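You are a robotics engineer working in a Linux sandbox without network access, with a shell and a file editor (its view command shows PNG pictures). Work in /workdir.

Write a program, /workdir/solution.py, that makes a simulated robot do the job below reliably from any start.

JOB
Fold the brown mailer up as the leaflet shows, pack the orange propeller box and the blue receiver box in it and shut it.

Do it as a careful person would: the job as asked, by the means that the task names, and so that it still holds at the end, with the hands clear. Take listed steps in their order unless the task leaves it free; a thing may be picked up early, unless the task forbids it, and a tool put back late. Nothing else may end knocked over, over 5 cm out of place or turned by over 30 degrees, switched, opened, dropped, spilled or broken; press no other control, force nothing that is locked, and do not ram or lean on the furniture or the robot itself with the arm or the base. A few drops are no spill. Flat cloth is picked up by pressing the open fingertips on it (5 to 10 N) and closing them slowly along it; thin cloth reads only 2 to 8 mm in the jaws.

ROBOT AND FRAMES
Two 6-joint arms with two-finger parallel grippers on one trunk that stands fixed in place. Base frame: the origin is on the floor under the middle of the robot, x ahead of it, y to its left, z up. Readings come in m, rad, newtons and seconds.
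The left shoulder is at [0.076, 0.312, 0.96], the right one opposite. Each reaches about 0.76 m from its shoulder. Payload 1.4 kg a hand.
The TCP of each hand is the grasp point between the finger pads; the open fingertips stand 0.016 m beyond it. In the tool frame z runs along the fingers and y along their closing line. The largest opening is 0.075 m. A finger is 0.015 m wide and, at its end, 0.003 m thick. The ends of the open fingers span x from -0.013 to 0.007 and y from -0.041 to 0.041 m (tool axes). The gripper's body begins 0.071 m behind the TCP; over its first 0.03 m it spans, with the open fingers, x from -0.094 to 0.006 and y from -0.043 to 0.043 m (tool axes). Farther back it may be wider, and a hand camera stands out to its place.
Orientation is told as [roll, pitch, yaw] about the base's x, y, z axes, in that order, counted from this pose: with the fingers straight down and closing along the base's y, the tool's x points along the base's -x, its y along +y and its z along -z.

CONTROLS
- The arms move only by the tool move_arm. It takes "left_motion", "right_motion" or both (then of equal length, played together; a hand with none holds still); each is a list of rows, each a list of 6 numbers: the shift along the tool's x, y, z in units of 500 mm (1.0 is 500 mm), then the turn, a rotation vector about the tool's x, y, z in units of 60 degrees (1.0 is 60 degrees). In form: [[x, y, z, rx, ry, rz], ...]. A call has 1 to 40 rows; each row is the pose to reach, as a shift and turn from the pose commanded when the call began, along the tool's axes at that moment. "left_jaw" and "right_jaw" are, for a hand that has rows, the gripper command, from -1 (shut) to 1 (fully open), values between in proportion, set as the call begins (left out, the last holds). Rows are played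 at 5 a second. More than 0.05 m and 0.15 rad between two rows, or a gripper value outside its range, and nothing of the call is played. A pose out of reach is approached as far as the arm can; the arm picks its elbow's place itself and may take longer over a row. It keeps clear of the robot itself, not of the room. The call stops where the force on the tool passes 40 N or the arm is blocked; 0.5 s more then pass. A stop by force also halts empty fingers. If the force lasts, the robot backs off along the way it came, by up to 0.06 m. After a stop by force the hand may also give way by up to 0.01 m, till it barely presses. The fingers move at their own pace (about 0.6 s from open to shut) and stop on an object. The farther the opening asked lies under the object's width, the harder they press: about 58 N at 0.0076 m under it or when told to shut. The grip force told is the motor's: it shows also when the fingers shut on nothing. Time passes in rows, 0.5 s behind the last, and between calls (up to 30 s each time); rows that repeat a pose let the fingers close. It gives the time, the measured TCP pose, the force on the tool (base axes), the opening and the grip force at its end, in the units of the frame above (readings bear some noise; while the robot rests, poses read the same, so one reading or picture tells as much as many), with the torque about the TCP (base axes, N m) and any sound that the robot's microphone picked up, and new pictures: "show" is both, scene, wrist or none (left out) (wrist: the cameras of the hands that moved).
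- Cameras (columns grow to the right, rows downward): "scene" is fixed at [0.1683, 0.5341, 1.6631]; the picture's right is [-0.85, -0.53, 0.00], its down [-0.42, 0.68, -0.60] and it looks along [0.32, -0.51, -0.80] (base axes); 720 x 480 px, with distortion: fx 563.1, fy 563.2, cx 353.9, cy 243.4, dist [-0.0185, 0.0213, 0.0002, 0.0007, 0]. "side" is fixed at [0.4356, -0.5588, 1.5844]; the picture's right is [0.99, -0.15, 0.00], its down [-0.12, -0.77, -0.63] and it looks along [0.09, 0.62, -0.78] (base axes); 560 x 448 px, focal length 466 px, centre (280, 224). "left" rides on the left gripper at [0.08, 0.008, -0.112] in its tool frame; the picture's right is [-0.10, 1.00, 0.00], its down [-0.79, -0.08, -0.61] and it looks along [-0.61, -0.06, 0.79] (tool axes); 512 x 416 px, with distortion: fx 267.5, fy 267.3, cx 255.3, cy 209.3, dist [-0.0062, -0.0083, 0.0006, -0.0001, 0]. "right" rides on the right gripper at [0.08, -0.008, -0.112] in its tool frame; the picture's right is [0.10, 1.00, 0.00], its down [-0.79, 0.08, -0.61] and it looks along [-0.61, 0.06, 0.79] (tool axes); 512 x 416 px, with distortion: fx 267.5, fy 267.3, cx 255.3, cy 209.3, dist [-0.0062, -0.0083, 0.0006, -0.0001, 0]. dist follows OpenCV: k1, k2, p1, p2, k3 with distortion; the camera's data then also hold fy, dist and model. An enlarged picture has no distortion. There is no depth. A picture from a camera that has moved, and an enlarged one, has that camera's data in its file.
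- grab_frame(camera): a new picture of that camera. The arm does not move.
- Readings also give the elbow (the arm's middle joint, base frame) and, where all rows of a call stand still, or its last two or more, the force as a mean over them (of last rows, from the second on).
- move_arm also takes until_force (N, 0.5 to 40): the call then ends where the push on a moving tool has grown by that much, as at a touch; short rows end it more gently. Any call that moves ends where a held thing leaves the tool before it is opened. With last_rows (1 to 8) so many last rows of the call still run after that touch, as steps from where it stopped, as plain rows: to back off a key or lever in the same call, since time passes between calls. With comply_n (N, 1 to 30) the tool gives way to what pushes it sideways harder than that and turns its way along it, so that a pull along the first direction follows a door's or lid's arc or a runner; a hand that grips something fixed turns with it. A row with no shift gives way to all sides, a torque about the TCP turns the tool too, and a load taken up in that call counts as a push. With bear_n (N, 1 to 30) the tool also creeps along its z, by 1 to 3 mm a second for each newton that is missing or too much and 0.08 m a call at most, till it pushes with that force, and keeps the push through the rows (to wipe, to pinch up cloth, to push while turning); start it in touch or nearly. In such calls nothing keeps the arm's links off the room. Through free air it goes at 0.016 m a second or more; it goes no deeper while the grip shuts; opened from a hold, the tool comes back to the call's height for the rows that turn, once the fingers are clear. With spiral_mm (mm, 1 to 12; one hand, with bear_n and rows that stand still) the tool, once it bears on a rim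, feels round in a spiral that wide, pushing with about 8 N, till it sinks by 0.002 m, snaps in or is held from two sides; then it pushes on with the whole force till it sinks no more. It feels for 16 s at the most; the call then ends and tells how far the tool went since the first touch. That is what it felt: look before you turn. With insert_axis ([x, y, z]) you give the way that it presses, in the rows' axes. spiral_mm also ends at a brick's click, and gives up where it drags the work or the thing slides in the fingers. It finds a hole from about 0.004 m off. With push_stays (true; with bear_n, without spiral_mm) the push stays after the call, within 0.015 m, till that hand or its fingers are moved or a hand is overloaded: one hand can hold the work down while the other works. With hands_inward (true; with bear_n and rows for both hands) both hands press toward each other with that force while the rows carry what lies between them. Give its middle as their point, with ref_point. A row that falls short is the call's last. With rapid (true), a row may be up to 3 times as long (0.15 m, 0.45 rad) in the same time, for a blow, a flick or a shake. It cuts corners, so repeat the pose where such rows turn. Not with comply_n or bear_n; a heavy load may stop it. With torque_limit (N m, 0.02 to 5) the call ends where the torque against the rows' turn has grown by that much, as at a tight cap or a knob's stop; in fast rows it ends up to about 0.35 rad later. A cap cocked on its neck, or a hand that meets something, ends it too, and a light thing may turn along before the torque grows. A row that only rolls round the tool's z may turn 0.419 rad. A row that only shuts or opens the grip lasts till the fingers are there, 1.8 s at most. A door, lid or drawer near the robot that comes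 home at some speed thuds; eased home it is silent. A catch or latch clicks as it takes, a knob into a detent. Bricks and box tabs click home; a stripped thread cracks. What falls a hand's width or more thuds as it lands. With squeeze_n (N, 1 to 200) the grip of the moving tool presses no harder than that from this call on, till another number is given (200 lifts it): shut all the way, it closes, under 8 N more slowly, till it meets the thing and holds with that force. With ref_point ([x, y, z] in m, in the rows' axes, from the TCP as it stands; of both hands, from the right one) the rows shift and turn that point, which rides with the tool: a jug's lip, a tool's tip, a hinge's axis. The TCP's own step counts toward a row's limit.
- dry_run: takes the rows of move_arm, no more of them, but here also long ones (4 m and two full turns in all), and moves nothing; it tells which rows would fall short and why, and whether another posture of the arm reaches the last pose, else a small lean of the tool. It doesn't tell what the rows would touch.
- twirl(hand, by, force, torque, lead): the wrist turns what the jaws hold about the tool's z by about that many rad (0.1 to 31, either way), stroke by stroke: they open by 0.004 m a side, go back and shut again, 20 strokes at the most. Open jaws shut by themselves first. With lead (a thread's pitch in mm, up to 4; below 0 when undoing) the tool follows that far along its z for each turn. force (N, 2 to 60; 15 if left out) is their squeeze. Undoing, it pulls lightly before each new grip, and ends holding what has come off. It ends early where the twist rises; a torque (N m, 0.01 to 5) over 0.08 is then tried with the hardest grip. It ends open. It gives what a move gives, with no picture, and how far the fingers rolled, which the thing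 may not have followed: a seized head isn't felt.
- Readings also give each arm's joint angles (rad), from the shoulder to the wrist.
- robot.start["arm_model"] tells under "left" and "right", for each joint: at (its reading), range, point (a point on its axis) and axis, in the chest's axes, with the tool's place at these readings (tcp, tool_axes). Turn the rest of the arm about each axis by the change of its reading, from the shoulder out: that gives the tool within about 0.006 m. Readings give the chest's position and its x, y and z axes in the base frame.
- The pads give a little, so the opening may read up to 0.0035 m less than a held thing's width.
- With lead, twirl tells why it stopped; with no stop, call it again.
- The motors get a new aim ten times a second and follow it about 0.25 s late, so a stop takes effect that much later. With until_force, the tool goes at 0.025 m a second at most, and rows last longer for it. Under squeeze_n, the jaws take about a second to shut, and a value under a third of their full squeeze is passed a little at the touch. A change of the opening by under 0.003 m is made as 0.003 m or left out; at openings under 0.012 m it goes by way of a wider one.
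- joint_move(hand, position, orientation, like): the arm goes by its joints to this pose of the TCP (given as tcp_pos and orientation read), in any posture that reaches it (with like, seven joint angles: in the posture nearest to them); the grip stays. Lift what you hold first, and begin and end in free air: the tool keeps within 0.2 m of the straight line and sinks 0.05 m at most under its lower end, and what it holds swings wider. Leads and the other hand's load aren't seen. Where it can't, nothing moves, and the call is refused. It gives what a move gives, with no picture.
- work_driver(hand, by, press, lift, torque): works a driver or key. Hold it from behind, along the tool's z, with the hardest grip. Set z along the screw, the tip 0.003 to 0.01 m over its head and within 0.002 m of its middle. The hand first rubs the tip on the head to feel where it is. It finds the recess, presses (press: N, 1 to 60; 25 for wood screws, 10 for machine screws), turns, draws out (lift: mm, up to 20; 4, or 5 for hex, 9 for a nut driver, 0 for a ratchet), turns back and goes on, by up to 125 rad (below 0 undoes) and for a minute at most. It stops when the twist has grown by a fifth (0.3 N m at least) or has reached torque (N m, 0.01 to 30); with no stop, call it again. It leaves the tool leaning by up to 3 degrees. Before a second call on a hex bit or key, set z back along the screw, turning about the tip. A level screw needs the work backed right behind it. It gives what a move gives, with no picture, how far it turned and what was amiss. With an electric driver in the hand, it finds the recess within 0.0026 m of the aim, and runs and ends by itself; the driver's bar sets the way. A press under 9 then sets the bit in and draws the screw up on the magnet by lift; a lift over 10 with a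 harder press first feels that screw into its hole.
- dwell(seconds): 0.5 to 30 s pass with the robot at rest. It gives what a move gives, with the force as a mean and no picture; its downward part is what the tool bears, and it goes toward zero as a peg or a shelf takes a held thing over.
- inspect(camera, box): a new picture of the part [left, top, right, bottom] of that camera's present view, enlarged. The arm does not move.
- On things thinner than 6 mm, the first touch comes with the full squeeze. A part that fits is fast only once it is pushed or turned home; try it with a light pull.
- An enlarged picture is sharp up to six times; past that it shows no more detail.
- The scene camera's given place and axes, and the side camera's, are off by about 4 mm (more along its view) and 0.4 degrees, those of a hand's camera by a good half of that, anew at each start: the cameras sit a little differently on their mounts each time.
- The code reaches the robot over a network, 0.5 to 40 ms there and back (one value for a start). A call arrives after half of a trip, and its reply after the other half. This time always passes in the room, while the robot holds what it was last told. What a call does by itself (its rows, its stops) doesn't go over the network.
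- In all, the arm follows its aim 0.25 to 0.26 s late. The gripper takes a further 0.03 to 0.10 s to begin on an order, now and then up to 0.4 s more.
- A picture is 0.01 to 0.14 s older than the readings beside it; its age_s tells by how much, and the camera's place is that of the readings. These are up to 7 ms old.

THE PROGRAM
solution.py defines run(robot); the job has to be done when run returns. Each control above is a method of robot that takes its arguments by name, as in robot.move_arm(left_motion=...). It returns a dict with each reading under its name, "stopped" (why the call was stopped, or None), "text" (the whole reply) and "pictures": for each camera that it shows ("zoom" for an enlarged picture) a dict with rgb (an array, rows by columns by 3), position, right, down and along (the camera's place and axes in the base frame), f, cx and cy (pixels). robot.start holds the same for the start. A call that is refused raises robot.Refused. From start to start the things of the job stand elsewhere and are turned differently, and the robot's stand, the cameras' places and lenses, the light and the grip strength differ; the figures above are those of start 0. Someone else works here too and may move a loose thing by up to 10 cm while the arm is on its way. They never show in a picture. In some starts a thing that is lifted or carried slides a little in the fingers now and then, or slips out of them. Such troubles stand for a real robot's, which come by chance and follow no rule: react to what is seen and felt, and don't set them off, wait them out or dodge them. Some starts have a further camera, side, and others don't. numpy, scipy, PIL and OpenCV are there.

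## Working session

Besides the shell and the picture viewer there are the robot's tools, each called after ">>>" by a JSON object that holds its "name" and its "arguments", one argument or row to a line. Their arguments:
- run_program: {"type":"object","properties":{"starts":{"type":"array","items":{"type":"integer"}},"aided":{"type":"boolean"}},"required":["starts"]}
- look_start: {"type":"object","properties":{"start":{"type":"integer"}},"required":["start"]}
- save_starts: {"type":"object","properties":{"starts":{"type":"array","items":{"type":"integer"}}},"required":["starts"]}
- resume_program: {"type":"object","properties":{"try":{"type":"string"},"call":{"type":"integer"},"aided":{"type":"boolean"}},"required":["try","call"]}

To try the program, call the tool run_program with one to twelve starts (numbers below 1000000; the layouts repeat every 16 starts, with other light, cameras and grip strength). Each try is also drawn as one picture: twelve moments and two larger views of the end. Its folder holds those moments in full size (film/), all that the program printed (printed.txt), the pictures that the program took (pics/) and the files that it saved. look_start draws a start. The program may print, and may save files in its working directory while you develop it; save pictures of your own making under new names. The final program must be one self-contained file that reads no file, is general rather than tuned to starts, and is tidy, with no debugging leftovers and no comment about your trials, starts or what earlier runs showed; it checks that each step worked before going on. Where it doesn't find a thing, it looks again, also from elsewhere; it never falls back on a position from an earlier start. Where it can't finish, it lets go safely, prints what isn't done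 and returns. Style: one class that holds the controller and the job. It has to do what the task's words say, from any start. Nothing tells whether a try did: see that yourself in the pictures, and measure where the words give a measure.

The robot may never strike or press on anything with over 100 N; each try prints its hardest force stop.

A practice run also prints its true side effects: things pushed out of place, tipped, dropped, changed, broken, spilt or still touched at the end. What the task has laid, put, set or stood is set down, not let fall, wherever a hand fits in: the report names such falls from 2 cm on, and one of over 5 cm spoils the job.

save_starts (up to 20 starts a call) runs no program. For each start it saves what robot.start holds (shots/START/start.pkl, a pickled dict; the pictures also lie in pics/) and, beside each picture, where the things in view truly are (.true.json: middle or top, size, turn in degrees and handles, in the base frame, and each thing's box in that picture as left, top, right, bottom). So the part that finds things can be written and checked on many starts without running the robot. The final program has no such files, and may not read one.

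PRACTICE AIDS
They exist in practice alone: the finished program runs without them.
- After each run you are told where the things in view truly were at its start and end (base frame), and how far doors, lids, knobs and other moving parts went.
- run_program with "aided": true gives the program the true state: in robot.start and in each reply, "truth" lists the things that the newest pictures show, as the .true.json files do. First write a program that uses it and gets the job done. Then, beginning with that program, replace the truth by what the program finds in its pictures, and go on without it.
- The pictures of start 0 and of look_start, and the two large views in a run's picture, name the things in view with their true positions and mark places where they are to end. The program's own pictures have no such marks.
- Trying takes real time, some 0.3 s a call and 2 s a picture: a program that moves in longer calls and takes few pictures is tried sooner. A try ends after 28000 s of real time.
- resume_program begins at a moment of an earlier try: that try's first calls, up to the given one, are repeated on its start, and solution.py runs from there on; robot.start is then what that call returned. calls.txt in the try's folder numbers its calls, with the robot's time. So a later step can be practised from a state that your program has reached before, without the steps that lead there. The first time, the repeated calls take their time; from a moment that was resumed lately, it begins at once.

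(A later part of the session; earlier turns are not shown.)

```bash
cd /workdir; cat src/a_head.py src/b_card.py src/c_motion.py
```

```text
"""Fold the mailer, pack the two boxes and shut it.

Lengths are in mm and angles in degrees, except joint angles (rad). Poses are 4x4 matrices. The world frame is the
robot's base frame lifted to the table top. The mailer frame lies under the middle of the mailer's floor, with X along
its long side and Y toward the lid. A hand's pose is that of the point between its fingertips.
"""
import re
from contextlib import suppress
from types import SimpleNamespace

import cv2
import numpy as np
from scipy.optimize import least_squares
from scipy.spatial.distance import cdist
from scipy.spatial.transform import Rotation

SIDE = {'left': 1, 'right': -1}
OTHER = {'left': 'right', 'right': 'left'}
TABLE_HEIGHT = 740.0
CARD = 1.5
JOINT_RANGE = np.array([[-2.58, 3.02], [-1.54, 2.06], [0.035, 3.05], [-1.536, 1.536], [0.035, 3.107], [-2.06, 2.06]])
PLAN = np.stack(np.meshgrid(np.arange(130, 830, 4), np.arange(-600, 600, 4), indexing='ij'), -1)
SHELF = 172, 155
FINGER_BALLS = np.array([[-2, 2, -7, 8], [-10, 4, -26, 17], [-22, 6, -50, 26], [-55, 8, -72, 26], [-14, 10, -72, 22]])
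FINGER_HULL = np.array([[x, y, z] for z, back, thick in ((2, -10, 5), (-30, -34, 12), (-72, -95, 27)) for x in (back, 8) for y in (-2, thick)])
FINGER_APEX = np.array([5.0, 38.8, 0])
BODY_BALLS = np.array([[-80, 24, -96, 26], [-14, 24, -94, 24], [-48, 0, -135, 34], [-48, 0, -185, 36], [40, 0, -129, 14],
                       [82, 6, -130, 22]])


def shift(x=0.0, y=0.0, z=0.0):
    pose = np.eye(4)
    pose[:3, 3] = x, y, z
    return pose


def turn(axis, degrees):
    """Rotation about the axis 'x', 'y' or 'z'."""
    i, j = {'x': (1, 2), 'y': (2, 0), 'z': (0, 1)}[axis]
    pose = np.eye(4)
    pose[i, i] = pose[j, j] = cos(degrees)
    pose[j, i] = sin(degrees)
    pose[i, j] = -pose[j, i]
    return pose


def twist(six):
    """Pose from a shift and a rotation vector in rad."""
    pose = shift(*six[:3])
    pose[:3, :3] = cv2.Rodrigues(np.array(six[3:], float))[0]
    return pose


def untwist(pose):
    return np.r_[pose[:3, 3], Rotation.from_matrix(pose[:3, :3]).as_rotvec()]


def sin(degrees):
    return np.sin(np.radians(degrees))


def cos(degrees):
    return np.cos(np.radians(degrees))


def wrap(degrees, period=360):
    return (degrees + period / 2) % period - period / 2


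def heading(vector):
    return np.degrees(np.arctan2(vector[1], vector[0]))


def apply(pose, points):
    return np.asarray(points, float) @ pose[:3, :3].T + pose[:3, 3]


def hand_pose(point, camera, lean=0.0, tilt=0.0):
    """Fingers down at a point, the camera on the side with that heading. The wrist leans toward the camera's side by
    `lean`; `tilt` swings the fingers along their closing line, toward the heading camera + 90."""
    return shift(*point) @ turn('z', camera) @ turn('x', tilt) @ turn('y', lean) @ turn('x', 180)


inv = np.linalg.inv


def mailer_panels():
    """The blank as name: (parent, distance of the crease from the middle, heading away from the crease, outline)."""
    def whole(half):
        return half + [(-x, y) for x, y in half[::-1]]

    panels = {
        'floor': (None, 0, 0, whole([(86, -51), (86, 51)])),
        'front': ('floor', 51, -90, whole([(5.2, -99.2), (9.1, -103), (10.5, -108.2), (84, -108.2), (84, -51)])),
        'back': ('floor', 51, 90, whole([(84, 51), (84, 108)])),
        'lid': ('back', 108, 90, whole([(78, 108), (78, 207.7)])),
        'tuck': ('lid', 207.7, 90, whole([(74, 207.7), (74, 238), (72.3, 247), (67.5, 254), (60.5, 259), (52, 260.5)]))}
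    ear = [(83.4, 53), (127, 53), (130.5, 57), (130.5, 91.5), (106, 106), (83.4, 107)]
    wing = [(77.4, 110), (92, 114), (100, 120), (110, 130), (120, 142.5), (127, 154), (127, 187), (77.4, 204.5)]
    for end, sign, away in (('left ', -1, 180), ('right ', 1, 0)):
        for name, parent, crease, outline in (
                ('front ear', 'front', 83.4, [(x, -y) for x, y in ear[::-1]]),
                ('back ear', 'back', 83.4, ear),
                ('outer', 'floor', 86, [(86, -52), (142.8, -52), (142.8, 52), (86, 52)]),
                ('top', end + 'outer', 142.8, [(142.8, -49.3), (147.5, -49.3), (147.5, 49.3), (142.8, 49.3)]),
                ('inner', end + 'top', 147.5, [(147.5, -49.3), (203.6, -46.3), (203.6, 46.3), (147.5, 49.3)]),
                ('wing', 'lid', 77.4, wing)):
            panels[end + name] = (parent, crease, away, [(sign * x, y) for x, y in outline[::sign]])
    return panels


def box_panels(size):
    """A small box as a sheet of the same kind: its top, with four sides to be folded down."""
    x, y, height = size / [2, 2, 1] - CARD / 2
    panels = {'top': (None, 0, 0, [(x, -y), (x, y), (-x, y), (-x, -y)])}
    for away, near, half in ((0, x, y), (90, y, x), (180, x, y), (270, y, x)):
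        side = [(near, -half, 0), (near + height, -half, 0), (near + height, half, 0), (near, half, 0)]
        panels[away] = ('top', near, away, apply(turn('z', away), side)[:, :2])
    return panels


def make_sheet(panels):
    """A foldable sheet: its creases, a map of its panels at 1 mm, and close-set points along their outlines."""
    creases = {name: turn('z', away) @ shift(distance) for name, (_, distance, away, _) in panels.items()}
    chart, rings, cut, hinged = np.full((600, 600), -1, np.int32), [], [], []
    for number, (name, (parent, *_, corners)) in enumerate(panels.items()):
        corners = np.c_[corners, np.zeros(len(corners))]
        cv2.fillPoly(chart, [np.round(corners[:, :2] + 300).astype(np.int32)], number)
        ring = np.vstack([np.linspace(a, b, 1 + int(np.linalg.norm(b - a) / 7), endpoint=False)
                          for a, b in zip(corners, np.roll(corners, -1, 0))])
        middles = (ring + np.roll(ring, -1, 0)) / 2
        on = {other: np.abs(apply(inv(creases[other]), middles)[:, 0]) < 0.7
              for other in panels if panels[other][0] == name or parent and other == name}
        rings.append(ring)
        cut.append(~np.any(list(on.values()), 0))
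        hinged.append(on.get(name, np.zeros(len(ring), bool)))
    rows = np.split(np.arange(sum(map(len, rings))), np.cumsum([len(ring) for ring in rings])[:-1])
    return SimpleNamespace(
        parents={name: panel[0] for name, panel in panels.items()}, creases={name: (c, inv(c)) for name, c in creases.items()},
        chart=chart, points=np.vstack(rings), rows=rows, following=np.concatenate([np.roll(row, -1) for row in rows]),
        panel=np.repeat(np.arange(len(rows)), [len(row) for row in rows]), cut=np.concatenate(cut), hinged=np.concatenate(hinged))


BLANK = make_sheet(mailer_panels())
FLAT = dict.fromkeys(BLANK.parents, 0.0)
BOXES = {'orange': np.array([110.0, 38, 17]), 'blue': np.array([66.0, 46, 17])}
BOX_SHEETS = {name: make_sheet(box_panels(size)) for name, size in BOXES.items()}


def panel_frames(fold, sheet=BLANK):
    """For each panel, the pose that takes its middle plane from the flat sheet to its place at these fold angles."""
    frames = {}
    for name, parent in sheet.parents.items():
        crease, back = sheet.creases[name]
        frames[name] = frames[parent] @ crease @ turn('y', -fold[name]) @ back if parent else shift(z=CARD / 2)
    return frames


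def make_view(picture):
    """A picture without distortion as logarithmic brightness and hues, with its lens and its camera's given pose."""
    focal, centre = np.array([picture['f'], picture.get('fy', picture['f'])]), np.array([picture['cx'], picture['cy']])
    lens = np.array([[focal[0], 0, centre[0]], [0, focal[1], centre[1]], [0, 0, 1]])
    maps = cv2.initUndistortRectifyMap(lens, np.array(picture.get('dist', [0.0] * 5), float), None, lens,
                                       picture['rgb'].shape[1::-1], cv2.CV_32FC1)
    rgb = cv2.remap(picture['rgb'].astype(np.float32), *maps, cv2.INTER_LINEAR, borderMode=cv2.BORDER_REPLICATE)
    red, green, blue = np.log(cv2.GaussianBlur(rgb, (0, 0), 0.7) + 12).transpose(2, 0, 1)
    pose = shift(*np.array(picture['position']) * 1000 - [0, 0, TABLE_HEIGHT])
    pose[:3, :3] = Rotation.from_matrix(np.c_[picture['right'], picture['down'], picture['along']]).as_matrix()
    return SimpleNamespace(focal=focal, centre=centre, given=pose, pose=pose, free=np.ones(red.shape, np.float32),
                           light=(red + green + blue) / 3, warmth=red - blue - 0.05, green=green - (red + blue) / 2)


def project(view, points):
    local = (np.asarray(points, float) - view.pose[:3, 3]) @ view.pose[:3, :3]
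    return local[..., :2] / np.maximum(local[..., 2:], 20) * view.focal + view.centre


def on_table(view, pixels, height=0.0):
    """Where the rays through the pixels meet a level plane."""
    rays = np.insert((pixels - view.centre) / view.focal, 2, 1, -1) @ view.pose[:3, :3].T
    return view.pose[:3, 3] + rays * (height - view.pose[2, 3]) / np.minimum(rays[..., 2:], -1e-3)


def sample(image, pixels):
    return cv2.remap(image, pixels.astype(np.float32).reshape(-1, pixels.shape[-2], 2), None, cv2.INTER_LINEAR).reshape(pixels.shape[:-1])


def plan(views, feature, height=0.0):
    """The views' mean of a feature over the table, as seen from above; zero where none of them sees it."""
    points, total, weights = np.insert(PLAN, 2, height, -1), 0, 0.05
    for view in views:
        pixels = project(view, points)
        weight = sample(view.free, pixels)
        total, weights = total + weight * sample(feature(view), pixels), weights + weight
    return (total / weights).astype(np.float32)


def search(image, outline, border, step):
    """The pose at which an outline (a map at 1 mm) is best filled, and its border best left empty, in a plan image; and
    how well, up to 1."""
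    outline = np.uint8(outline)
    ring = cv2.dilate(outline, np.ones((2 * border + 1,) * 2)) - outline
    weights = (outline / outline.sum() - ring / ring.sum()).astype(np.float32) * 8
    span = np.arange(-1, 1.01, 1 / np.ceil(np.hypot(*np.argwhere(ring).T - 300).max() / 4))
    offsets = np.stack(np.meshgrid(*[span * (len(span) - 1) * 2] * 2, indexing='ij'), -1)
    best = -1, None
    for yaw in range(0, 360, step):
        template = sample(weights, offsets @ turn('z', yaw)[:2, :2] + 300)
        _, score, _, (column, row) = cv2.minMaxLoc(cv2.filter2D(image, -1, template, borderType=cv2.BORDER_CONSTANT))
        best = max(best, (score, shift(*PLAN[row, column]) @ turn('z', yaw)), key=lambda choice: choice[0])
    return best[::-1]


def colour_of(thing, view):
    """How much each pixel has the colour of the mailer, the mat or a box, from -1 to 1."""
    red_over_green, green_over_blue = view.warmth / 2 - view.green, view.warmth / 2 + view.green
    margins = {'mailer': [view.warmth / 0.25],
               'mat': [(-view.warmth - 0.15) / 0.08, (0.03 - green_over_blue) / 0.05],
               'blue': [(-green_over_blue - 0.3) / 0.08],
               'orange': [(red_over_green - 0.22) / 0.08, (green_over_blue - 0.4) / 0.12]}
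    return np.clip(np.min(margins[thing], 0), -1, 1)


def finger_apex(image, guess):
    """The topmost point of the dark finger near a pixel."""
    left, top = np.round(guess).astype(int) - 20
    patch = cv2.resize(image[top:top + 44, left:left + 41], None, fx=4, fy=4, interpolation=cv2.INTER_CUBIC)
    labels = cv2.connectedComponents(np.uint8(patch < np.percentile(patch, [3, 55]).mean()))[1]
    rows, columns = np.nonzero(labels == np.bincount(labels[labels > 0]).argmax())
    end = rows < rows.min() + 16
    return np.array([columns[end].mean() - 1.5, rows.min() - 2]) / 4 + [left, top]


def draw(view, sheet, pose, fold):
    """The outlines of a folded sheet in a view: their corners' pixels, and for the pieces between them the middle, the
    outward direction and a weight, which is zero where no edge would show."""
    frames = pose @ np.array(list(panel_frames(fold, sheet).values()))
    turns, places = frames[:, :3, :3], frames[:, :3, 3]
    eyes = np.einsum('fji,fj->fi', turns, view.pose[:3, 3] - places)
    facing = np.sign(eyes[:, 2])
    points = sheet.points + np.outer(facing[sheet.panel], [0, 0, CARD / 2])
    points = np.einsum('nij,nj->ni', turns[sheet.panel], points) + places[sheet.panel]
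    local = ((points + points[sheet.following]) / 2 - places[:, None]) @ turns
    behind, pieces = np.nonzero(local[..., 2] * facing[:, None] < -CARD)
    eye, end = eyes[behind], local[behind, pieces]
    hits = np.clip(eye[:, :2] + (end - eye)[:, :2] * eye[:, 2:] / (eye - end)[:, 2:] + 300.5, 0, 599).astype(int)
    shown = sheet.cut | sheet.hinged & (np.abs([fold[name] for name in sheet.parents]) > 35)[sheet.panel]
    shown[pieces[sheet.chart[hits[:, 1], hits[:, 0]] == behind]] = False
    corners = project(view, points)
    way, middles = corners[sheet.following] - corners, (corners[sheet.following] + corners) / 2
    length = np.hypot(*way.T) + 1e-6
    outward = way[:, ::-1] * [-1, 1] * (facing[sheet.panel] / length)[:, None]
    return corners, middles, outward, shown * np.minimum(length / 6, 1) * (sample(view.free, middles) > 0.99)


def track(views, sheet, shape, doubt, pairs=()):
    """Fit a sheet to the views. `shape` gives its pose and fold angles from values that are expected to lie within `doubt`
    of zero; `pairs` of them are also tried against each other. Each view's `match` image tells how much a pixel speaks
    for the sheet (1) or against it (-1).
    Returns the values, their information matrix, the share of the outline that was found, and a score by which fits to
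    the same views compare."""
    def coarse_score(values):
        score = -0.3 * np.sum((values / doubt) ** 2)
        for view, (cover, edges) in zip(views, maps):
            corners, middles, outward, weight = draw(view, sheet, *shape(values))
            mask = np.zeros(cover.shape, np.uint8)
            for row in sheet.rows:
                cv2.fillPoly(mask, [np.clip(corners[row] * 4 - 6, -3e4, 3e4).astype(np.int32)], 1, shift=4)
            column, row = (np.round(middles[weight > 0]) // 2).astype(int).T
            slant = np.round(np.arctan2(*outward[weight > 0].T[::-1]) * 8 / np.pi).astype(int) % 8
            score += cover[mask > 0].sum() + weight[weight > 0] @ edges[slant, row, column]
        return score

    def coarse_maps(view):
        slopes = np.array([[cv2.Sobel(image, -1, *order) / 4 for order in ((1, 0), (0, 1))] for image in (view.light, view.warmth)])
        across = np.array([np.linalg.norm(slopes[:, 0] * cos(slant) + slopes[:, 1] * sin(slant), axis=0) for slant in np.arange(8) * 22.5])
        edges = np.minimum(np.maximum(across - np.roll(across, 4, 0), 0) / 0.16, 1).astype(np.float32)
        edges = [cv2.GaussianBlur(cv2.dilate(edge, np.ones((3, 3))), (0, 0), 1.6)[::2, ::2] - 0.3 for edge in edges]
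        return cv2.blur(view.match * view.free, (4, 4))[2::4, 2::4] / 6, np.array(edges)

    def find_edges(view, values, reach):
        _, middles, outward, weight = draw(view, sheet, *shape(values))
        steps = np.arange(-reach - 2.5, reach + 2.6, 0.5)
        lines = middles[:, None] + outward[:, None] * steps[:, None]
< truncated lines 285-300 >
..., 7), (0.2, 7)):
        for way in ways:
            if span * way.max() > 3.2:
                values = max((values + way * step for step in np.linspace(-span, span, count)), key=coarse_score)
    for reach in (9, 6, 4, 3, 2, 2):
        found = [find_edges(view, values, reach) for view in views]
        weight, strength = (np.concatenate([edges[k] for edges in found]) for k in (2, 3))
        miss = misses(values)
        slope = np.array([misses(values + 0.05 * unit) - miss for unit in units]).T / 0.05
        step = np.zeros(len(doubt))
        for _ in range(5):
            trust = weight * strength / (1 + ((miss + slope @ step) / (reach / 3)) ** 2) / 4
            information = slope.T * trust @ slope + np.diag(doubt ** -2.0)
            step = -np.linalg.solve(information, slope.T @ (trust * miss) + values / doubt ** 2)
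        values = values + step
    return SimpleNamespace(values=values, information=information, found=4 * trust.sum() / (weight.sum() + 10), score=coarse_score(values))


class MailerJob:
    """Controller and job. A step that is cut short raises InterruptedError: its stage is then taken up again from what
    is seen. RuntimeError ends the job."""

    def __init__(self, robot):
        self.robot = robot
        self.reply = robot.start
        self.error = {hand: np.zeros(24) for hand in SIDE}
        self.command = {hand: self.read_pose(hand) for hand in SIDE}
        self.aim = {hand: self.tip(hand) for hand in SIDE}
        pictures = {camera: make_view(picture) for camera, picture in robot.start['pictures'].items()}
        self.seat = {hand: inv(self.read_pose(hand)) @ pictures[hand].given for hand in SIDE}
        self.fixed = {camera: view for camera, view in pictures.items() if camera not in SIDE}
        self.skew = {camera: np.zeros(6) for camera in pictures}
        self.mat = np.array([[130.0, -600], [830, 600]])
        self.mailer = self.seen_at = self.crosswise = self.bench = self.shutting = shift(400)
        self.fold, self.otherwise, self.doubt = dict(FLAT), dict(FLAT), {}
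        self.box = {}
        self.clicks = 0

    # ---------------------------------------------------------------- arm model

    @staticmethod
    def links(hand, joints):
        """Frames at the shoulder, elbow, forearm's end, wrist and fingertips."""
        side, q = SIDE[hand], np.degrees(joints)
        shoulder = shift(60, 300 * side, 960 - TABLE_HEIGHT) @ turn('z', -side * q[0]) @ shift(20) @ turn('y', q[1])
        elbow = shoulder @ shift(z=264) @ turn('y', q[2])
        forearm = elbow @ shift(-60, 0, 245) @ turn('y', q[3] - 180)
        wrist = forearm @ shift(z=-74) @ turn('x', side * (q[4] - 90))
        return shoulder, elbow, forearm, wrist, wrist @ turn('z', side * q[5]) @ turn('y', 180) @ shift(44, 0, 182.3)

    @staticmethod
    def solve(hand, pose):
        """Joint angles for a fingertip pose of the ideal arm, and the slack (rad) to its limits."""
        side = SIDE[hand]
        wrist = apply(pose, [-44, 0, -182.3]) - [60, 300 * side, 960 - TABLE_HEIGHT]
        swing = np.arctan2(wrist[1], wrist[0])
        m = turn('z', -np.degrees(swing)) @ pose @ turn('y', 180)
        pitch = np.arctan2(m[0, 2], m[2, 2])
        out, up = np.hypot(*wrist[:2]) - 20 + 74 * np.sin(pitch), wrist[2] + 74 * np.cos(pitch)
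        upper, fore = 264, np.hypot(245, 60)
        stretch = (out ** 2 + up ** 2 - upper ** 2 - fore ** 2) / (2 * upper * fore)
        bend = np.arccos(np.clip(stretch, -1, 1))
        q2 = np.arctan2(out, up) - np.arctan2(fore * np.sin(bend), upper + fore * np.cos(bend))
        q3 = bend + np.arctan2(60, 245)
        q = np.array([-side * swing, q2, q3, pitch + np.pi - q2 - q3, np.pi / 2 - side * np.arcsin(np.clip(m[1, 2], -1, 1)),
                      side * np.arctan2(m[1, 0], m[1, 1])])
        return q, min((q - JOINT_RANGE[:, 0]).min(), (JOINT_RANGE[:, 1] - q).min(), 2 * (0.97 - stretch))

    def weight_torques(self, hand, joints):
        shoulder, elbow, forearm, wrist, tips = self.links(hand, joints)
        pivots = np.array([frame[:3, 3] for frame in (shoulder, elbow, forearm, wrist, wrist)])
        axes = np.array([shoulder[:3, 1]] * 3 + [SIDE[hand] * wrist[:3, 0], SIDE[hand] * wrist[:3, 2]])
        centres = np.array([pivots[:2].mean(0), pivots[1:3].mean(0), pivots[3], pivots[3], apply(tips, [-40, 0, -96])])
        arms = (centres[None] - pivots[:, None]) * np.triu(np.tile([1.5, 1.0, 0.45, 0.4, 0.6], (5, 1)))[..., None]
        arms = arms.sum(1) * 9.8e-3
        return np.r_[0, arms[:, 0] * axes[:, 1] - arms[:, 1] * axes[:, 0]]

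    def mount(self, hand, error):
        foot = shift(60, 300 * SIDE[hand], 180)
        return foot @ twist(error[18:24]) @ inv(foot)

    def true_pose(self, hand, read):
        """Where the fingertips are when the motors give this pose. The error holds the joints' offsets and sag, and the
        misalignments of the hand and of the arm's foot."""
        error, joints = self.error[hand], self.solve(hand, read)[0]
        joints = joints + error[:6] + error[6:12] * self.weight_torques(hand, joints)
        return self.mount(hand, error) @ self.links(hand, joints)[-1] @ twist(error[12:18])

    def joints_for(self, hand, pose):
        """Motor angles that bring the fingertips to a true pose, and the slack to the limits."""
        error = self.error[hand]
        joints, slack = self.solve(hand, inv(self.mount(hand, error)) @ pose @ inv(twist(error[12:18])))
        joints = joints - error[:6] - error[6:12] * self.weight_torques(hand, joints)
        return joints, min(slack, (joints - JOINT_RANGE[:, 0]).min(), (JOINT_RANGE[:, 1] - joints).min())

    # ---------------------------------------------------------------- readings

    def read_pose(self, hand):
        pose = shift(*np.array(self.reply[hand + '_tcp_pos']) * 1000 - [0, 0, TABLE_HEIGHT])
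        pose[:3, :3] = Rotation.from_euler('xyz', self.reply[hand + '_orientation']).as_matrix()
        return pose @ turn('y', 180) @ shift(z=16)

    def tip(self, hand):
        return self.true_pose(hand, self.read_pose(hand))

    def local_tip(self, hand):
        return inv(self.mailer) @ self.tip(hand)

    def opening(self, hand):
        return self.reply[hand + '_grip_width'] * 1000

    def push(self, hand):
        return self.reply[hand + '_force'][2]

    # ---------------------------------------------------------------- motion

    def play(self, paths, jaws=None, **options):
        """Play a list of true poses for each hand, one a row."""
        count = max(len(path) for path in paths.values())
        paths = {hand: path + path[-1:] * (count - len(path)) for hand, path in paths.items()}
        motions, ends = {}, {}
        for hand, path in paths.items():
            solved = [self.joints_for(hand, pose) for pose in path[:40]]
            if min(slack for _, slack in solved) < -0.04:
                raise InterruptedError(f'the {hand} arm cannot reach')
            reads = [self.links(hand, joints)[-1] for joints, _ in solved]
            rows = [untwist(inv(self.command[hand] @ shift(z=-16)) @ read @ shift(z=-16)) for read in reads]
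            motions[hand + '_motion'] = (rows / np.repeat([500, np.pi / 3], 3)).tolist()
            if jaws and hand in jaws:
                motions[hand + '_jaw'] = float(np.clip(jaws[hand] / 37.5 - 1, -1, 1))
            ends[hand] = reads[-1], path[len(reads) - 1]
        self.reply = self.robot.move_arm(**motions, **options)
        self.clicks += 'click' in self.reply['text']
        stop, played = self.reply['stopped'], 40
        if stop:
            paths = {hand: paths.get(hand, [self.aim[hand]] * count) for hand in SIDE}
        for hand in paths:
            self.command[hand], self.aim[hand] = (self.read_pose(hand), self.tip(hand)) if stop else ends[hand]
        if stop:
            if 'left the tool' not in stop:
                raise InterruptedError('a hand has met something')
            played = min(count - 1, int(re.search(r'row (\d+)', stop).group(1)))
            paths = {hand: path[:played] + self.line(self.aim[hand], [path[played]], 20) + path[played + 1:]
                     for hand, path in paths.items()}
        if played < count:
            self.play({hand: path[played:] for hand, path in paths.items()}, jaws, **options)

    def resync(self, hand):
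        """In free air, put the robot's commanded pose back to one that is known here."""
        self.command[hand], self.aim[hand] = self.read_pose(hand), self.tip(hand)
        self.reply = self.robot.joint_move(hand=hand, position=self.reply[hand + '_tcp_pos'],
                                           orientation=self.reply[hand + '_orientation'], like=self.reply[hand + '_joint angles'])

    def line(self, start, poses, pace):
        """Rows along straight pieces through the poses, at most `pace` mm apart."""
        rows = []
        for end in poses:
            way, swing = end[:3, 3] - start[:3, 3], untwist(inv(start) @ end)[3:]
            count = int(max(np.linalg.norm(way) / pace, np.linalg.norm(swing) / min(0.12, pace / 100)) + 0.999) or 1
            rows += [shift(*way * k) @ start @ twist([0, 0, 0, *swing * k]) for k in np.arange(1, count + 1) / count]
            start = end
        return rows

    def glide(self, ways, pace=20, rest=1, jaws=None, **options):
        """Move each hand along straight pieces through its poses, then let it rest for some rows."""
        rows = {hand: self.line(self.aim[hand], poses, pace) for hand, poses in ways.items()}
        self.play({hand: path + path[-1:] * rest for hand, path in rows.items()}, jaws, **options)

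    def move(self, hand, *poses, jaw=None, **options):
        self.glide({hand: poses or [self.aim[hand]]}, jaws=None if jaw is None else {hand: jaw}, **options)

    def rise(self, hand, height, **options):
        self.move(hand, shift(z=height) @ self.aim[hand], **options)

    def balls(self, hand, pose, width):
        """Centres and radii of balls that cover the hand and the forearm."""
        _, elbow, forearm, *_ = self.links(hand, self.solve(hand, pose)[0])
        half = np.vstack([FINGER_BALLS + [0, width / 2, 0, 0], BODY_BALLS])
        both = np.vstack([half, half * [1, -1, 1, 1]])
        arm = [apply(forearm, [60, 0, -74]), forearm[:3, 3], *apply(elbow, [[-60, 0, z] for z in (180, 120, 60)])]
        return np.vstack([np.c_[apply(pose, both[:, :3]), both[:, 3]], np.c_[arm, [42, 52, 38, 38, 38]]])

    @staticmethod
    def shelf_gap(balls):
        return (np.maximum(balls[:, 0] - SHELF[0], balls[:, 2] - SHELF[1]) - balls[:, 3]).min()

    def reachable(self, hand, poses):
        """The least slack along the poses; negative also where the hand would come near the robot's own shelf."""
        return min(min(self.joints_for(hand, pose)[1], self.shelf_gap(self.balls(hand, pose, 20)) / 100 - 0.08) for pose in poses)

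    def obstacles(self, hands):
        """Balls that cover the raised card and those hands."""
        card = np.vstack([np.vstack([outline, (outline[::2] + outline.mean(0)) / 2]) for outline in self.outline()])
        card = card[card[:, 2] > 15]
        return np.vstack([np.c_[card, np.full(len(card), 4)], [[0, 0, -999, 0]],
                          *[self.balls(hand, self.aim[hand], self.opening(hand)) for hand in hands]])

    @staticmethod
    def apart(balls, others):
        return (cdist(balls[:, :3], others[:, :3]) - balls[:, 3:] - others[:, 3]).min()

    def gap(self, hand, pose, width, obstacles):
        balls = self.balls(hand, pose, width)
        leaflet = max(560, self.mat[1, 0] - 65) + 0.5 * balls[:, 2] - balls[:, 0] - balls[:, 3]
        return min(self.apart(balls, obstacles), self.shelf_gap(balls), (balls[:, 2] - balls[:, 3]).min() - 20, leaflet.min() + 10)

    def swing(self, hand, *stops):
        """Poses along straight pieces between the stops, turning the way that the joints allow."""
        for start, end in zip(stops, stops[1:]):
            first, last = self.joints_for(hand, start)[0], self.joints_for(hand, end)[0]
            for k in np.linspace(0, 1, 2 + int(np.abs(last - first).max() / 0.08))[1:-1]:
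                pose = self.true_pose(hand, self.links(hand, first + k * (last - first))[-1])
                pose[:3, 3] = start[:3, 3] + k * (end[:3, 3] - start[:3, 3])
                yield pose
            yield end

    def route(self, hand, goal, width, obstacles):
        """The rows of the freest of several ways to the goal: up, over and down."""
        def cost(rows):
            slack = min(self.joints_for(hand, pose)[1] for pose in rows)
            return len(rows) + 1e6 * max(0, -slack) + sum(max(0, 30 - self.gap(hand, pose, width, obstacles)) ** 2 / 20 for pose in rows)

        best = np.inf, None
        for via in ([], [hand_pose([320, self.mailer[1, 3] + 150 * SIDE[hand], 140], 150 * SIDE[hand], 15)], [self.parked(hand)]):
            for height in (70, 110, 150, 200):
                stops = [shift(z=max(0, height - pose[2, 3])) @ pose for pose in (self.aim[hand], *via, goal)]
                rows = self.line(self.aim[hand], [stops[0], *self.swing(hand, *stops), goal], 35)
                best = min(best, (cost(rows), rows), key=lambda choice: choice[0])
            if best[0] < 150:
                break
        return best[1]

    def travel(self, goals, jaws=None):
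        """Bring the hands to their goals through free air."""
        obstacles = self.obstacles([hand for hand in SIDE if hand not in goals])
        routes = {hand: self.route(hand, goal, (jaws or {}).get(hand, self.opening(hand)), obstacles) for hand, goal in goals.items()}
        self.play({hand: rows + rows[-1:] for hand, rows in routes.items()}, jaws, squeeze_n=200)

    def parked(self, hand):
        return hand_pose([300, 330 * SIDE[hand], 170], 150 * SIDE[hand], 10)

    def at(self, point, camera, lean=0.0, tilt=0.0):
        """A hand pose given in the mailer frame."""
        return self.mailer @ hand_pose(point, camera, lean, tilt)

    def press(self, hand, force, depth=28):
        """Lower a hand until it bears on something with that force."""
        def bearing():
            return self.tip(hand)[2, 3] - self.aim[hand][2, 3] > 2.2

        lowest = self.aim[hand][2, 3] - depth
        while self.aim[hand][2, 3] > lowest and not (bearing() and self.push(hand) > force - 1.5):
            self.rise(hand, -np.clip((force - self.push(hand)) / 3, 1, 3), rest=0)
        if not bearing():
            raise InterruptedError('a hand has found nothing to bear on')

    def let_go(self):
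        """Open the fingers a little and draw the hands back from whatever they touch."""
        for hand in SIDE:
            self.move(hand, self.tip(hand), jaw=min(75, self.opening(hand) + 10), rest=3, squeeze_n=200)
            ways = [shift(z=up) @ self.aim[hand] @ shift(z=-back) for up, back in ((10, 80), (10, 50), (0, 30), (0, 0))]
            self.move(hand, max(ways, key=lambda way: min(0, self.reachable(hand, [way]))))
```

```bash
cd /workdir; cat src/d_vision.py; sed -n 195,215p src/b_card.py
```

```text
    # ---------------------------------------------------------------- seeing

    def camera_pose(self, camera, given):
        if camera in SIDE:
            given = self.true_pose(camera, given @ inv(self.seat[camera])) @ self.seat[camera]
        return given @ twist(self.skew[camera])

    def mask_arms(self, camera, view):
        view.camera, view.pose, view.free = camera, self.camera_pose(camera, view.given), np.ones_like(view.light)
        for hand in SIDE:
            pose, width = self.tip(hand), self.opening(hand)
            if hand == camera:
                view.free[int(0.72 * len(view.free)):] = 0
                for side in (1, -1):
                    corners = project(view, apply(pose, (FINGER_HULL + [0, width / 2, 0]) * [1, side, 1]))
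                    cv2.fillConvexPoly(view.free, cv2.convexHull(corners.astype(np.int32)), 0)
                continue
            upper_arm = [frame[:3, 3] for frame in self.links(hand, self.solve(hand, pose)[0])[:2]]
            balls = np.vstack([self.balls(hand, pose, width), np.c_[np.linspace(*upper_arm, 6), np.full(6, 52)]])
            depths = (balls[:, :3] - view.pose[:3, 3]) @ view.pose[:3, 2]
            for pixel, radius, depth in zip(project(view, balls[:, :3]), balls[:, 3] + 9, depths):
                if depth > radius:
                    cv2.circle(view.free, pixel.astype(int).tolist(), int(radius * view.focal[0] / depth), 0, -1)
        return view

    def outline(self):
        frames = panel_frames(self.fold).values()
        return [apply(self.mailer @ frame, BLANK.points[row[::2]]) for frame, row in zip(frames, BLANK.rows)]

    def in_sight(self, camera):
        """The share of the mailer that no arm hides from a fixed camera."""
        view = self.mask_arms(camera, self.fixed[camera])
        return sample(view.free, project(view, np.vstack(self.outline()))).mean()

    def see(self, camera, margin=None):
        """A new view. With a margin, that of a fixed camera is enlarged to the mailer and so much around it."""
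        if margin and camera in self.fixed:
            view, points = self.fixed[camera], np.vstack(self.outline())
            pixels = np.vstack([project(view, points + margin * step) for step in np.vstack([np.eye(3), -np.eye(3)])])
            box = np.clip([pixels.min(0), pixels.max(0)], 0, view.free.shape[::-1]).astype(int)
            if np.ptp(box, axis=0).min() > 40:
                return self.mask_arms(camera, make_view(self.robot.inspect(camera=camera, box=box.ravel().tolist())['pictures']['zoom']))
        return self.mask_arms(camera, make_view(self.robot.grab_frame(camera=camera)['pictures'][camera]))

    def paint(self, views, thing):
        """Prepare the views for tracking a thing. The wood around the mat has the colour of the card, so it tells nothing."""
        for view in views:
            view.colour = view.match = colour_of(thing, view)
            if thing == 'mailer':
                behind = on_table(view, np.dstack(np.indices(view.free.shape)[::-1]))[..., :2]
                on_mat = ((behind > self.mat[0] + 8) & (behind < self.mat[1] - 8)).all(-1)
                view.match = np.where(on_mat, view.colour, np.minimum(view.colour, 0))
            else:
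                size = int(8 * view.focal[0] / view.pose[2, 3]) | 1
                view.colour = view.match = cv2.morphologyEx(view.colour, cv2.MORPH_CLOSE, np.ones((size, size)))
        return views

    def vantages(self):
        """Bring the hands to one place after another from which the table can be seen."""
        for x, y, camera in ((300, 330, 150), (390, 190, 170), (330, 400, 180), (420, 260, 120)):
            self.travel({hand: hand_pose([x, y * side, 165], camera * side, 14) for hand, side in SIDE.items()}, dict.fromkeys(SIDE, 75))
            yield

    def find_mat(self, views):
        blue = np.uint8(plan(views, lambda view: colour_of('mat', view)) > 0.3)
        _, labels, stats, _ = cv2.connectedComponentsWithStats(cv2.morphologyEx(blue, cv2.MORPH_OPEN, np.ones((5, 5))))
        points = PLAN[(labels > 0) & (stats[labels, cv2.CC_STAT_AREA] > 500)]
        if len(points) > 2000:
            self.mat = np.percentile(points, [0.3, 99.7], axis=0)
        return len(points) > 2000

    def find_blank(self):
        """Find the mat and the flat blank with the fixed cameras."""
        views = []
        for _ in self.vantages():
            views += [self.see(camera) for camera in self.fixed]
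            if self.find_mat(views):
                self.mailer, score = search(plan(self.paint(views, 'mailer'), lambda view: view.match), BLANK.chart >= 0, 16, 4)
                if score > 0.5:
                    self.seen_at = self.mailer
                    return
        raise RuntimeError('the flat mailer is not to be seen')

    def find_box(self, name, views):
        """Look for a box in the views. Tells whether it was found."""
        def fit(guess):
            def shape(values):
                return guess @ shift(*values[:2], BOXES[name][2] - CARD) @ turn('z', values[2]), dict.fromkeys(sheet.parents, -90)

            result = track(near, sheet, shape, np.array([8, 8, 8.0]))
            return result.found, shift(z=CARD - BOXES[name][2]) @ shape(result.values)[0]

        sheet = BOX_SHEETS[name]
        image = plan(self.paint(views, name), lambda view: view.match, BOXES[name][2])
        image[((PLAN < self.mat[0] - 100) | (PLAN > self.mat[1] + 100)).any(-1)] = -1
        guess, score = search(image, sheet.chart == 0, 12, 10)
        near = [view for view in views if sample(view.free, project(view, guess[None, :3, 3]))[0] > 0.99]
        if score < 0.3 or not near:
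            return False
        found, self.box[name] = max(fit(guess), fit(guess @ turn('z', 90)), key=lambda choice: choice[0])
        self.note('box', name, score, found)
        return found > 0.15

    def locate(self, name):
        if not any(self.find_box(name, [self.see(camera) for camera in self.skew]) for _ in self.vantages()):
            raise RuntimeError(f'the {name} box is not to be seen')

    def expect(self, panel, angle, doubt, failed=None):
        """Note the angle that a step should have left a crease at, and the angle if it has failed."""
        self.fold[panel], self.doubt[panel] = angle, doubt
        if failed is not None:
            self.otherwise[panel] = failed

    def fit_mailer(self, views, pose, fold, stray, doubts):
        def shape(values):
            loose = {panel: fold[panel] + value for panel, value in zip(doubts, values[3:])}
            return pose @ shift(*values[:2]) @ turn('z', values[2]), {**fold, **loose}

        index = {panel: 3 + number for number, panel in enumerate(doubts)}
        pairs = [(index[BLANK.parents[panel]], index[panel]) for panel in index
                 if BLANK.parents[panel] in index and not panel.endswith(('ear', 'wing'))]
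        fit = track(views, BLANK, shape, np.array([stray, stray, stray / 2.5, *doubts.values()]), pairs)
        fit.pose, fit.fold = shape(fit.values)
        return fit

    def look(self, *hands, stray=8):
        """Measure the mailer's pose and its loose creases with the fixed cameras and those of these hands."""
        def best(poses, stray):
            return max((self.fit_mailer(views, pose, fold, stray, self.doubt) for pose in poses for fold in folds), key=lambda fit: fit.score)

        def take_views(margin):
            return self.paint([self.see(camera, margin) for camera in (*hands, *self.fixed)
                               if camera in SIDE or self.in_sight(camera) > 0.2], 'mailer')

        folds = [self.fold, self.otherwise] if max(abs(self.fold[panel] - self.otherwise[panel]) for panel in FLAT) > 20 else [self.fold]
        views = take_views(3 * stray + 10)
        fit = best([self.mailer], stray)
        self.note('look', views, stray, fit)
        if fit.found < 0.38 or np.hypot(*fit.values[:2]) > 2.5 * stray:
            views = take_views(150)
            fit = best([self.mailer, self.seen_at], 45)
            folds.append(fit.fold)
            fit = best([fit.pose], 8)
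            self.note('look', views, 45, fit)
        if fit.found < 0.3:
            raise InterruptedError('the mailer is not to be seen')
        self.mailer = self.seen_at = fit.pose
        self.fold, self.otherwise, self.doubt = fit.fold, dict(fit.fold), dict.fromkeys(self.doubt, 4.0)
        return views

    def stand_by(self, *hands, out=60, height=30):
        """Bring the hands to their own sides of the mailer, where their cameras see it."""
        goals = {hand: hand_pose(self.mailer[:3, 3] + [0, out * SIDE[hand], height], 180, 15, 38 * SIDE[hand]) @ shift(25, 0, -150)
                 for hand in hands}
        self.travel(goals, dict.fromkeys(hands, 75))

    def watch(self, *hands, stray=8, **place):
        self.stand_by(*hands, **place)
        return self.look(*hands, stray=stray)

    # ---------------------------------------------------------------- calibration

    def viewpoints(self, hand, count):
        """Poses from which a hand's camera sees the blank, with the joints spread as widely as they can be."""
        side, middle, obstacles = SIDE[hand], apply(self.mailer, [0, 48, 0]), self.obstacles([OTHER[hand]])
        poses = [hand_pose(middle + [x, y * side, 0], camera * side, lean, tilt) @ shift(25, 0, -back)
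                 for x, y, back in ((-70, 0, 150), (-10, 70, 130), (-10, -20, 170)) for camera in range(60, 241, 30)
                 for lean in (-12, 12, 38) for tilt in (-42, -20, 0, 20, 42)]
        poses = [pose for pose in poses if self.solve(hand, pose)[1] > 0.15 and self.gap(hand, pose, 75, obstacles) > 40]
        joints = np.array([self.solve(hand, pose)[0] for pose in poses]) * [2, 1.5, 1.5, 1, 1, 0.6]
        chosen = [joints[:, 5].argmin()]
        while len(chosen) < count:
            chosen.append(cdist(joints, joints[chosen]).min(1).argmax())
        return [poses[index] for index in sorted(chosen, key=lambda index: joints[index, 5])]

    def sight_blank(self, view):
        """The flat blank's pose before a camera, and the weights of that measurement; None if it is not clearly seen."""
        def shape(values):
            return self.mailer @ twist(values / scale), FLAT

        scale = np.repeat([1, 180 / np.pi], 3)
        fit = track(self.paint([view], 'mailer'), BLANK, shape, np.array([20, 20, 14, 2.5, 2.5, 4]))
        spread = (inv(fit.information) + np.diag(np.repeat([0.5, 0.15], 3) ** 2)) / np.outer(scale, scale)
        self.note('sight', view, fit.found, fit.values)
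        return (view, inv(view.pose) @ shape(fit.values)[0], inv(np.linalg.cholesky(spread))) if fit.found > 0.35 else None

    def adjust(self, sights, apexes):
        """Fit the errors of both arms and all cameras to the sights of the blank. Returns the share that agrees."""
        def take_on(values):
            values = values * doubt
            self.mailer = blank @ shift(*values[:2]) @ turn('z', values[2])
            self.error = dict(zip(SIDE, values[3:51].reshape(2, 24)))
            self.skew = dict(zip(self.skew, values[51:].reshape(-1, 6)))

        def misses(values):
            take_on(values)
            poses = [weights @ untwist(inv(self.camera_pose(view.camera, view.given) @ seen) @ self.mailer) for view, seen, weights in sights]
            tips = [apply(inv(self.seat[hand] @ twist(self.skew[hand])), FINGER_APEX * [[1, -1, 1], [1, 1, 1]]) for hand in apexes]
            return np.r_[np.ravel(poses), np.ravel([tip[:, :2] / tip[:, 2:] - rays for tip, rays in zip(tips, apexes.values())]) / 0.002, values]

        arm = np.repeat([0.05, 0.01, 1.0, 0.005, 10, 0.02], [6, 6, 3, 3, 3, 3])
        cameras = [np.repeat([2.3, 0.0045] if camera in SIDE else [5, 0.008], 3) for camera in self.skew]
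        blank, doubt = self.mailer, np.concatenate([[15, 15, 3], arm, arm, *cameras])
        values = np.zeros(len(doubt))
        for loss in ('soft_l1', 'cauchy'):
            values = least_squares(misses, values, loss=loss, f_scale=2.5, max_nfev=8).x
        return np.mean(np.linalg.norm(misses(values)[:6 * len(sights)].reshape(-1, 6), axis=1) < 7)

    def calibrate(self):
        """Measure the arms and the cameras against the flat blank. Tells whether the measurements agree."""
        sights, apexes, clearest = [], {}, dict.fromkeys(self.fixed, 0.3)
        for hand in SIDE:
            self.park(OTHER[hand])
            views = []
            for pose in self.viewpoints(hand, 11):
                self.travel({hand: pose}, {hand: 75})
                views.append(self.see(hand))
                for camera in self.fixed:
                    if self.in_sight(camera) > clearest[camera] + 0.15:
                        clearest[camera] = self.in_sight(camera)
                        sights.append(self.sight_blank(self.see(camera, 45)))
            sights += map(self.sight_blank, views)
            view, backdrop = views[-1], np.percentile([np.exp(view.light) for view in views], 75, axis=0)
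            guesses = project(view, apply(self.tip(hand), FINGER_APEX * [[1, -1, 1], [1, 1, 1]]))
            apexes[hand] = (np.array([finger_apex(backdrop, guess) for guess in guesses]) - view.centre) / view.focal
        sights = [sight for sight in sights if sight]
        self.note('cal', sights, apexes)
        agreeing = self.adjust(sights, apexes)
        self.aim = {hand: self.true_pose(hand, self.command[hand]) for hand in SIDE}
        return agreeing > 0.8 and min(sum(view.camera == hand for view, *_ in sights) for hand in SIDE) >= 7
    def find_edges(view, values, reach):
        _, middles, outward, weight = draw(view, sheet, *shape(values))
        steps = np.arange(-reach - 2.5, reach + 2.6, 0.5)
        lines = middles[:, None] + outward[:, None] * steps[:, None]
        light, warmth, match, free = (sample(image, lines) for image in (view.light, view.warmth, view.colour, view.free))
        strength = np.hypot(light[:, 7:-3] - light[:, 3:-7], warmth[:, 7:-3] - warmth[:, 3:-7])
        strength *= (match[:, :-10] > 0.25) * (free[:, 10:] > 0.99)
        steps = steps[5:-5]
        best = (np.minimum(strength, 0.3 + strength / 5) * np.exp(-0.5 * (steps / reach) ** 2)).argmax(1)
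        near = strength ** 4 * (np.abs(steps - steps[best, None]) < 1.6)
        offset = near @ steps / (near.sum(1) + 1e-12)
        return middles + outward * offset[:, None], outward, weight, np.clip((strength[np.arange(len(best)), best] - 0.05) / 0.15, 0, 1)

    def misses(values):
        return np.concatenate([((draw(view, sheet, *shape(values))[1] - pixels) * outward).sum(1)
                               for view, (pixels, outward, *_) in zip(views, found)])

    maps, values, units = [coarse_maps(view) for view in views], np.zeros(len(doubt)), np.eye(len(doubt))
    ways = [*(units * doubt), *((units[a] - units[b]) * min(doubt[a], doubt[b]) for a, b in pairs)]
    for span, count in ((2.5, 13), (1.2, 9), (0.5, 7), (0.2, 7)):
        for way in ways:
```

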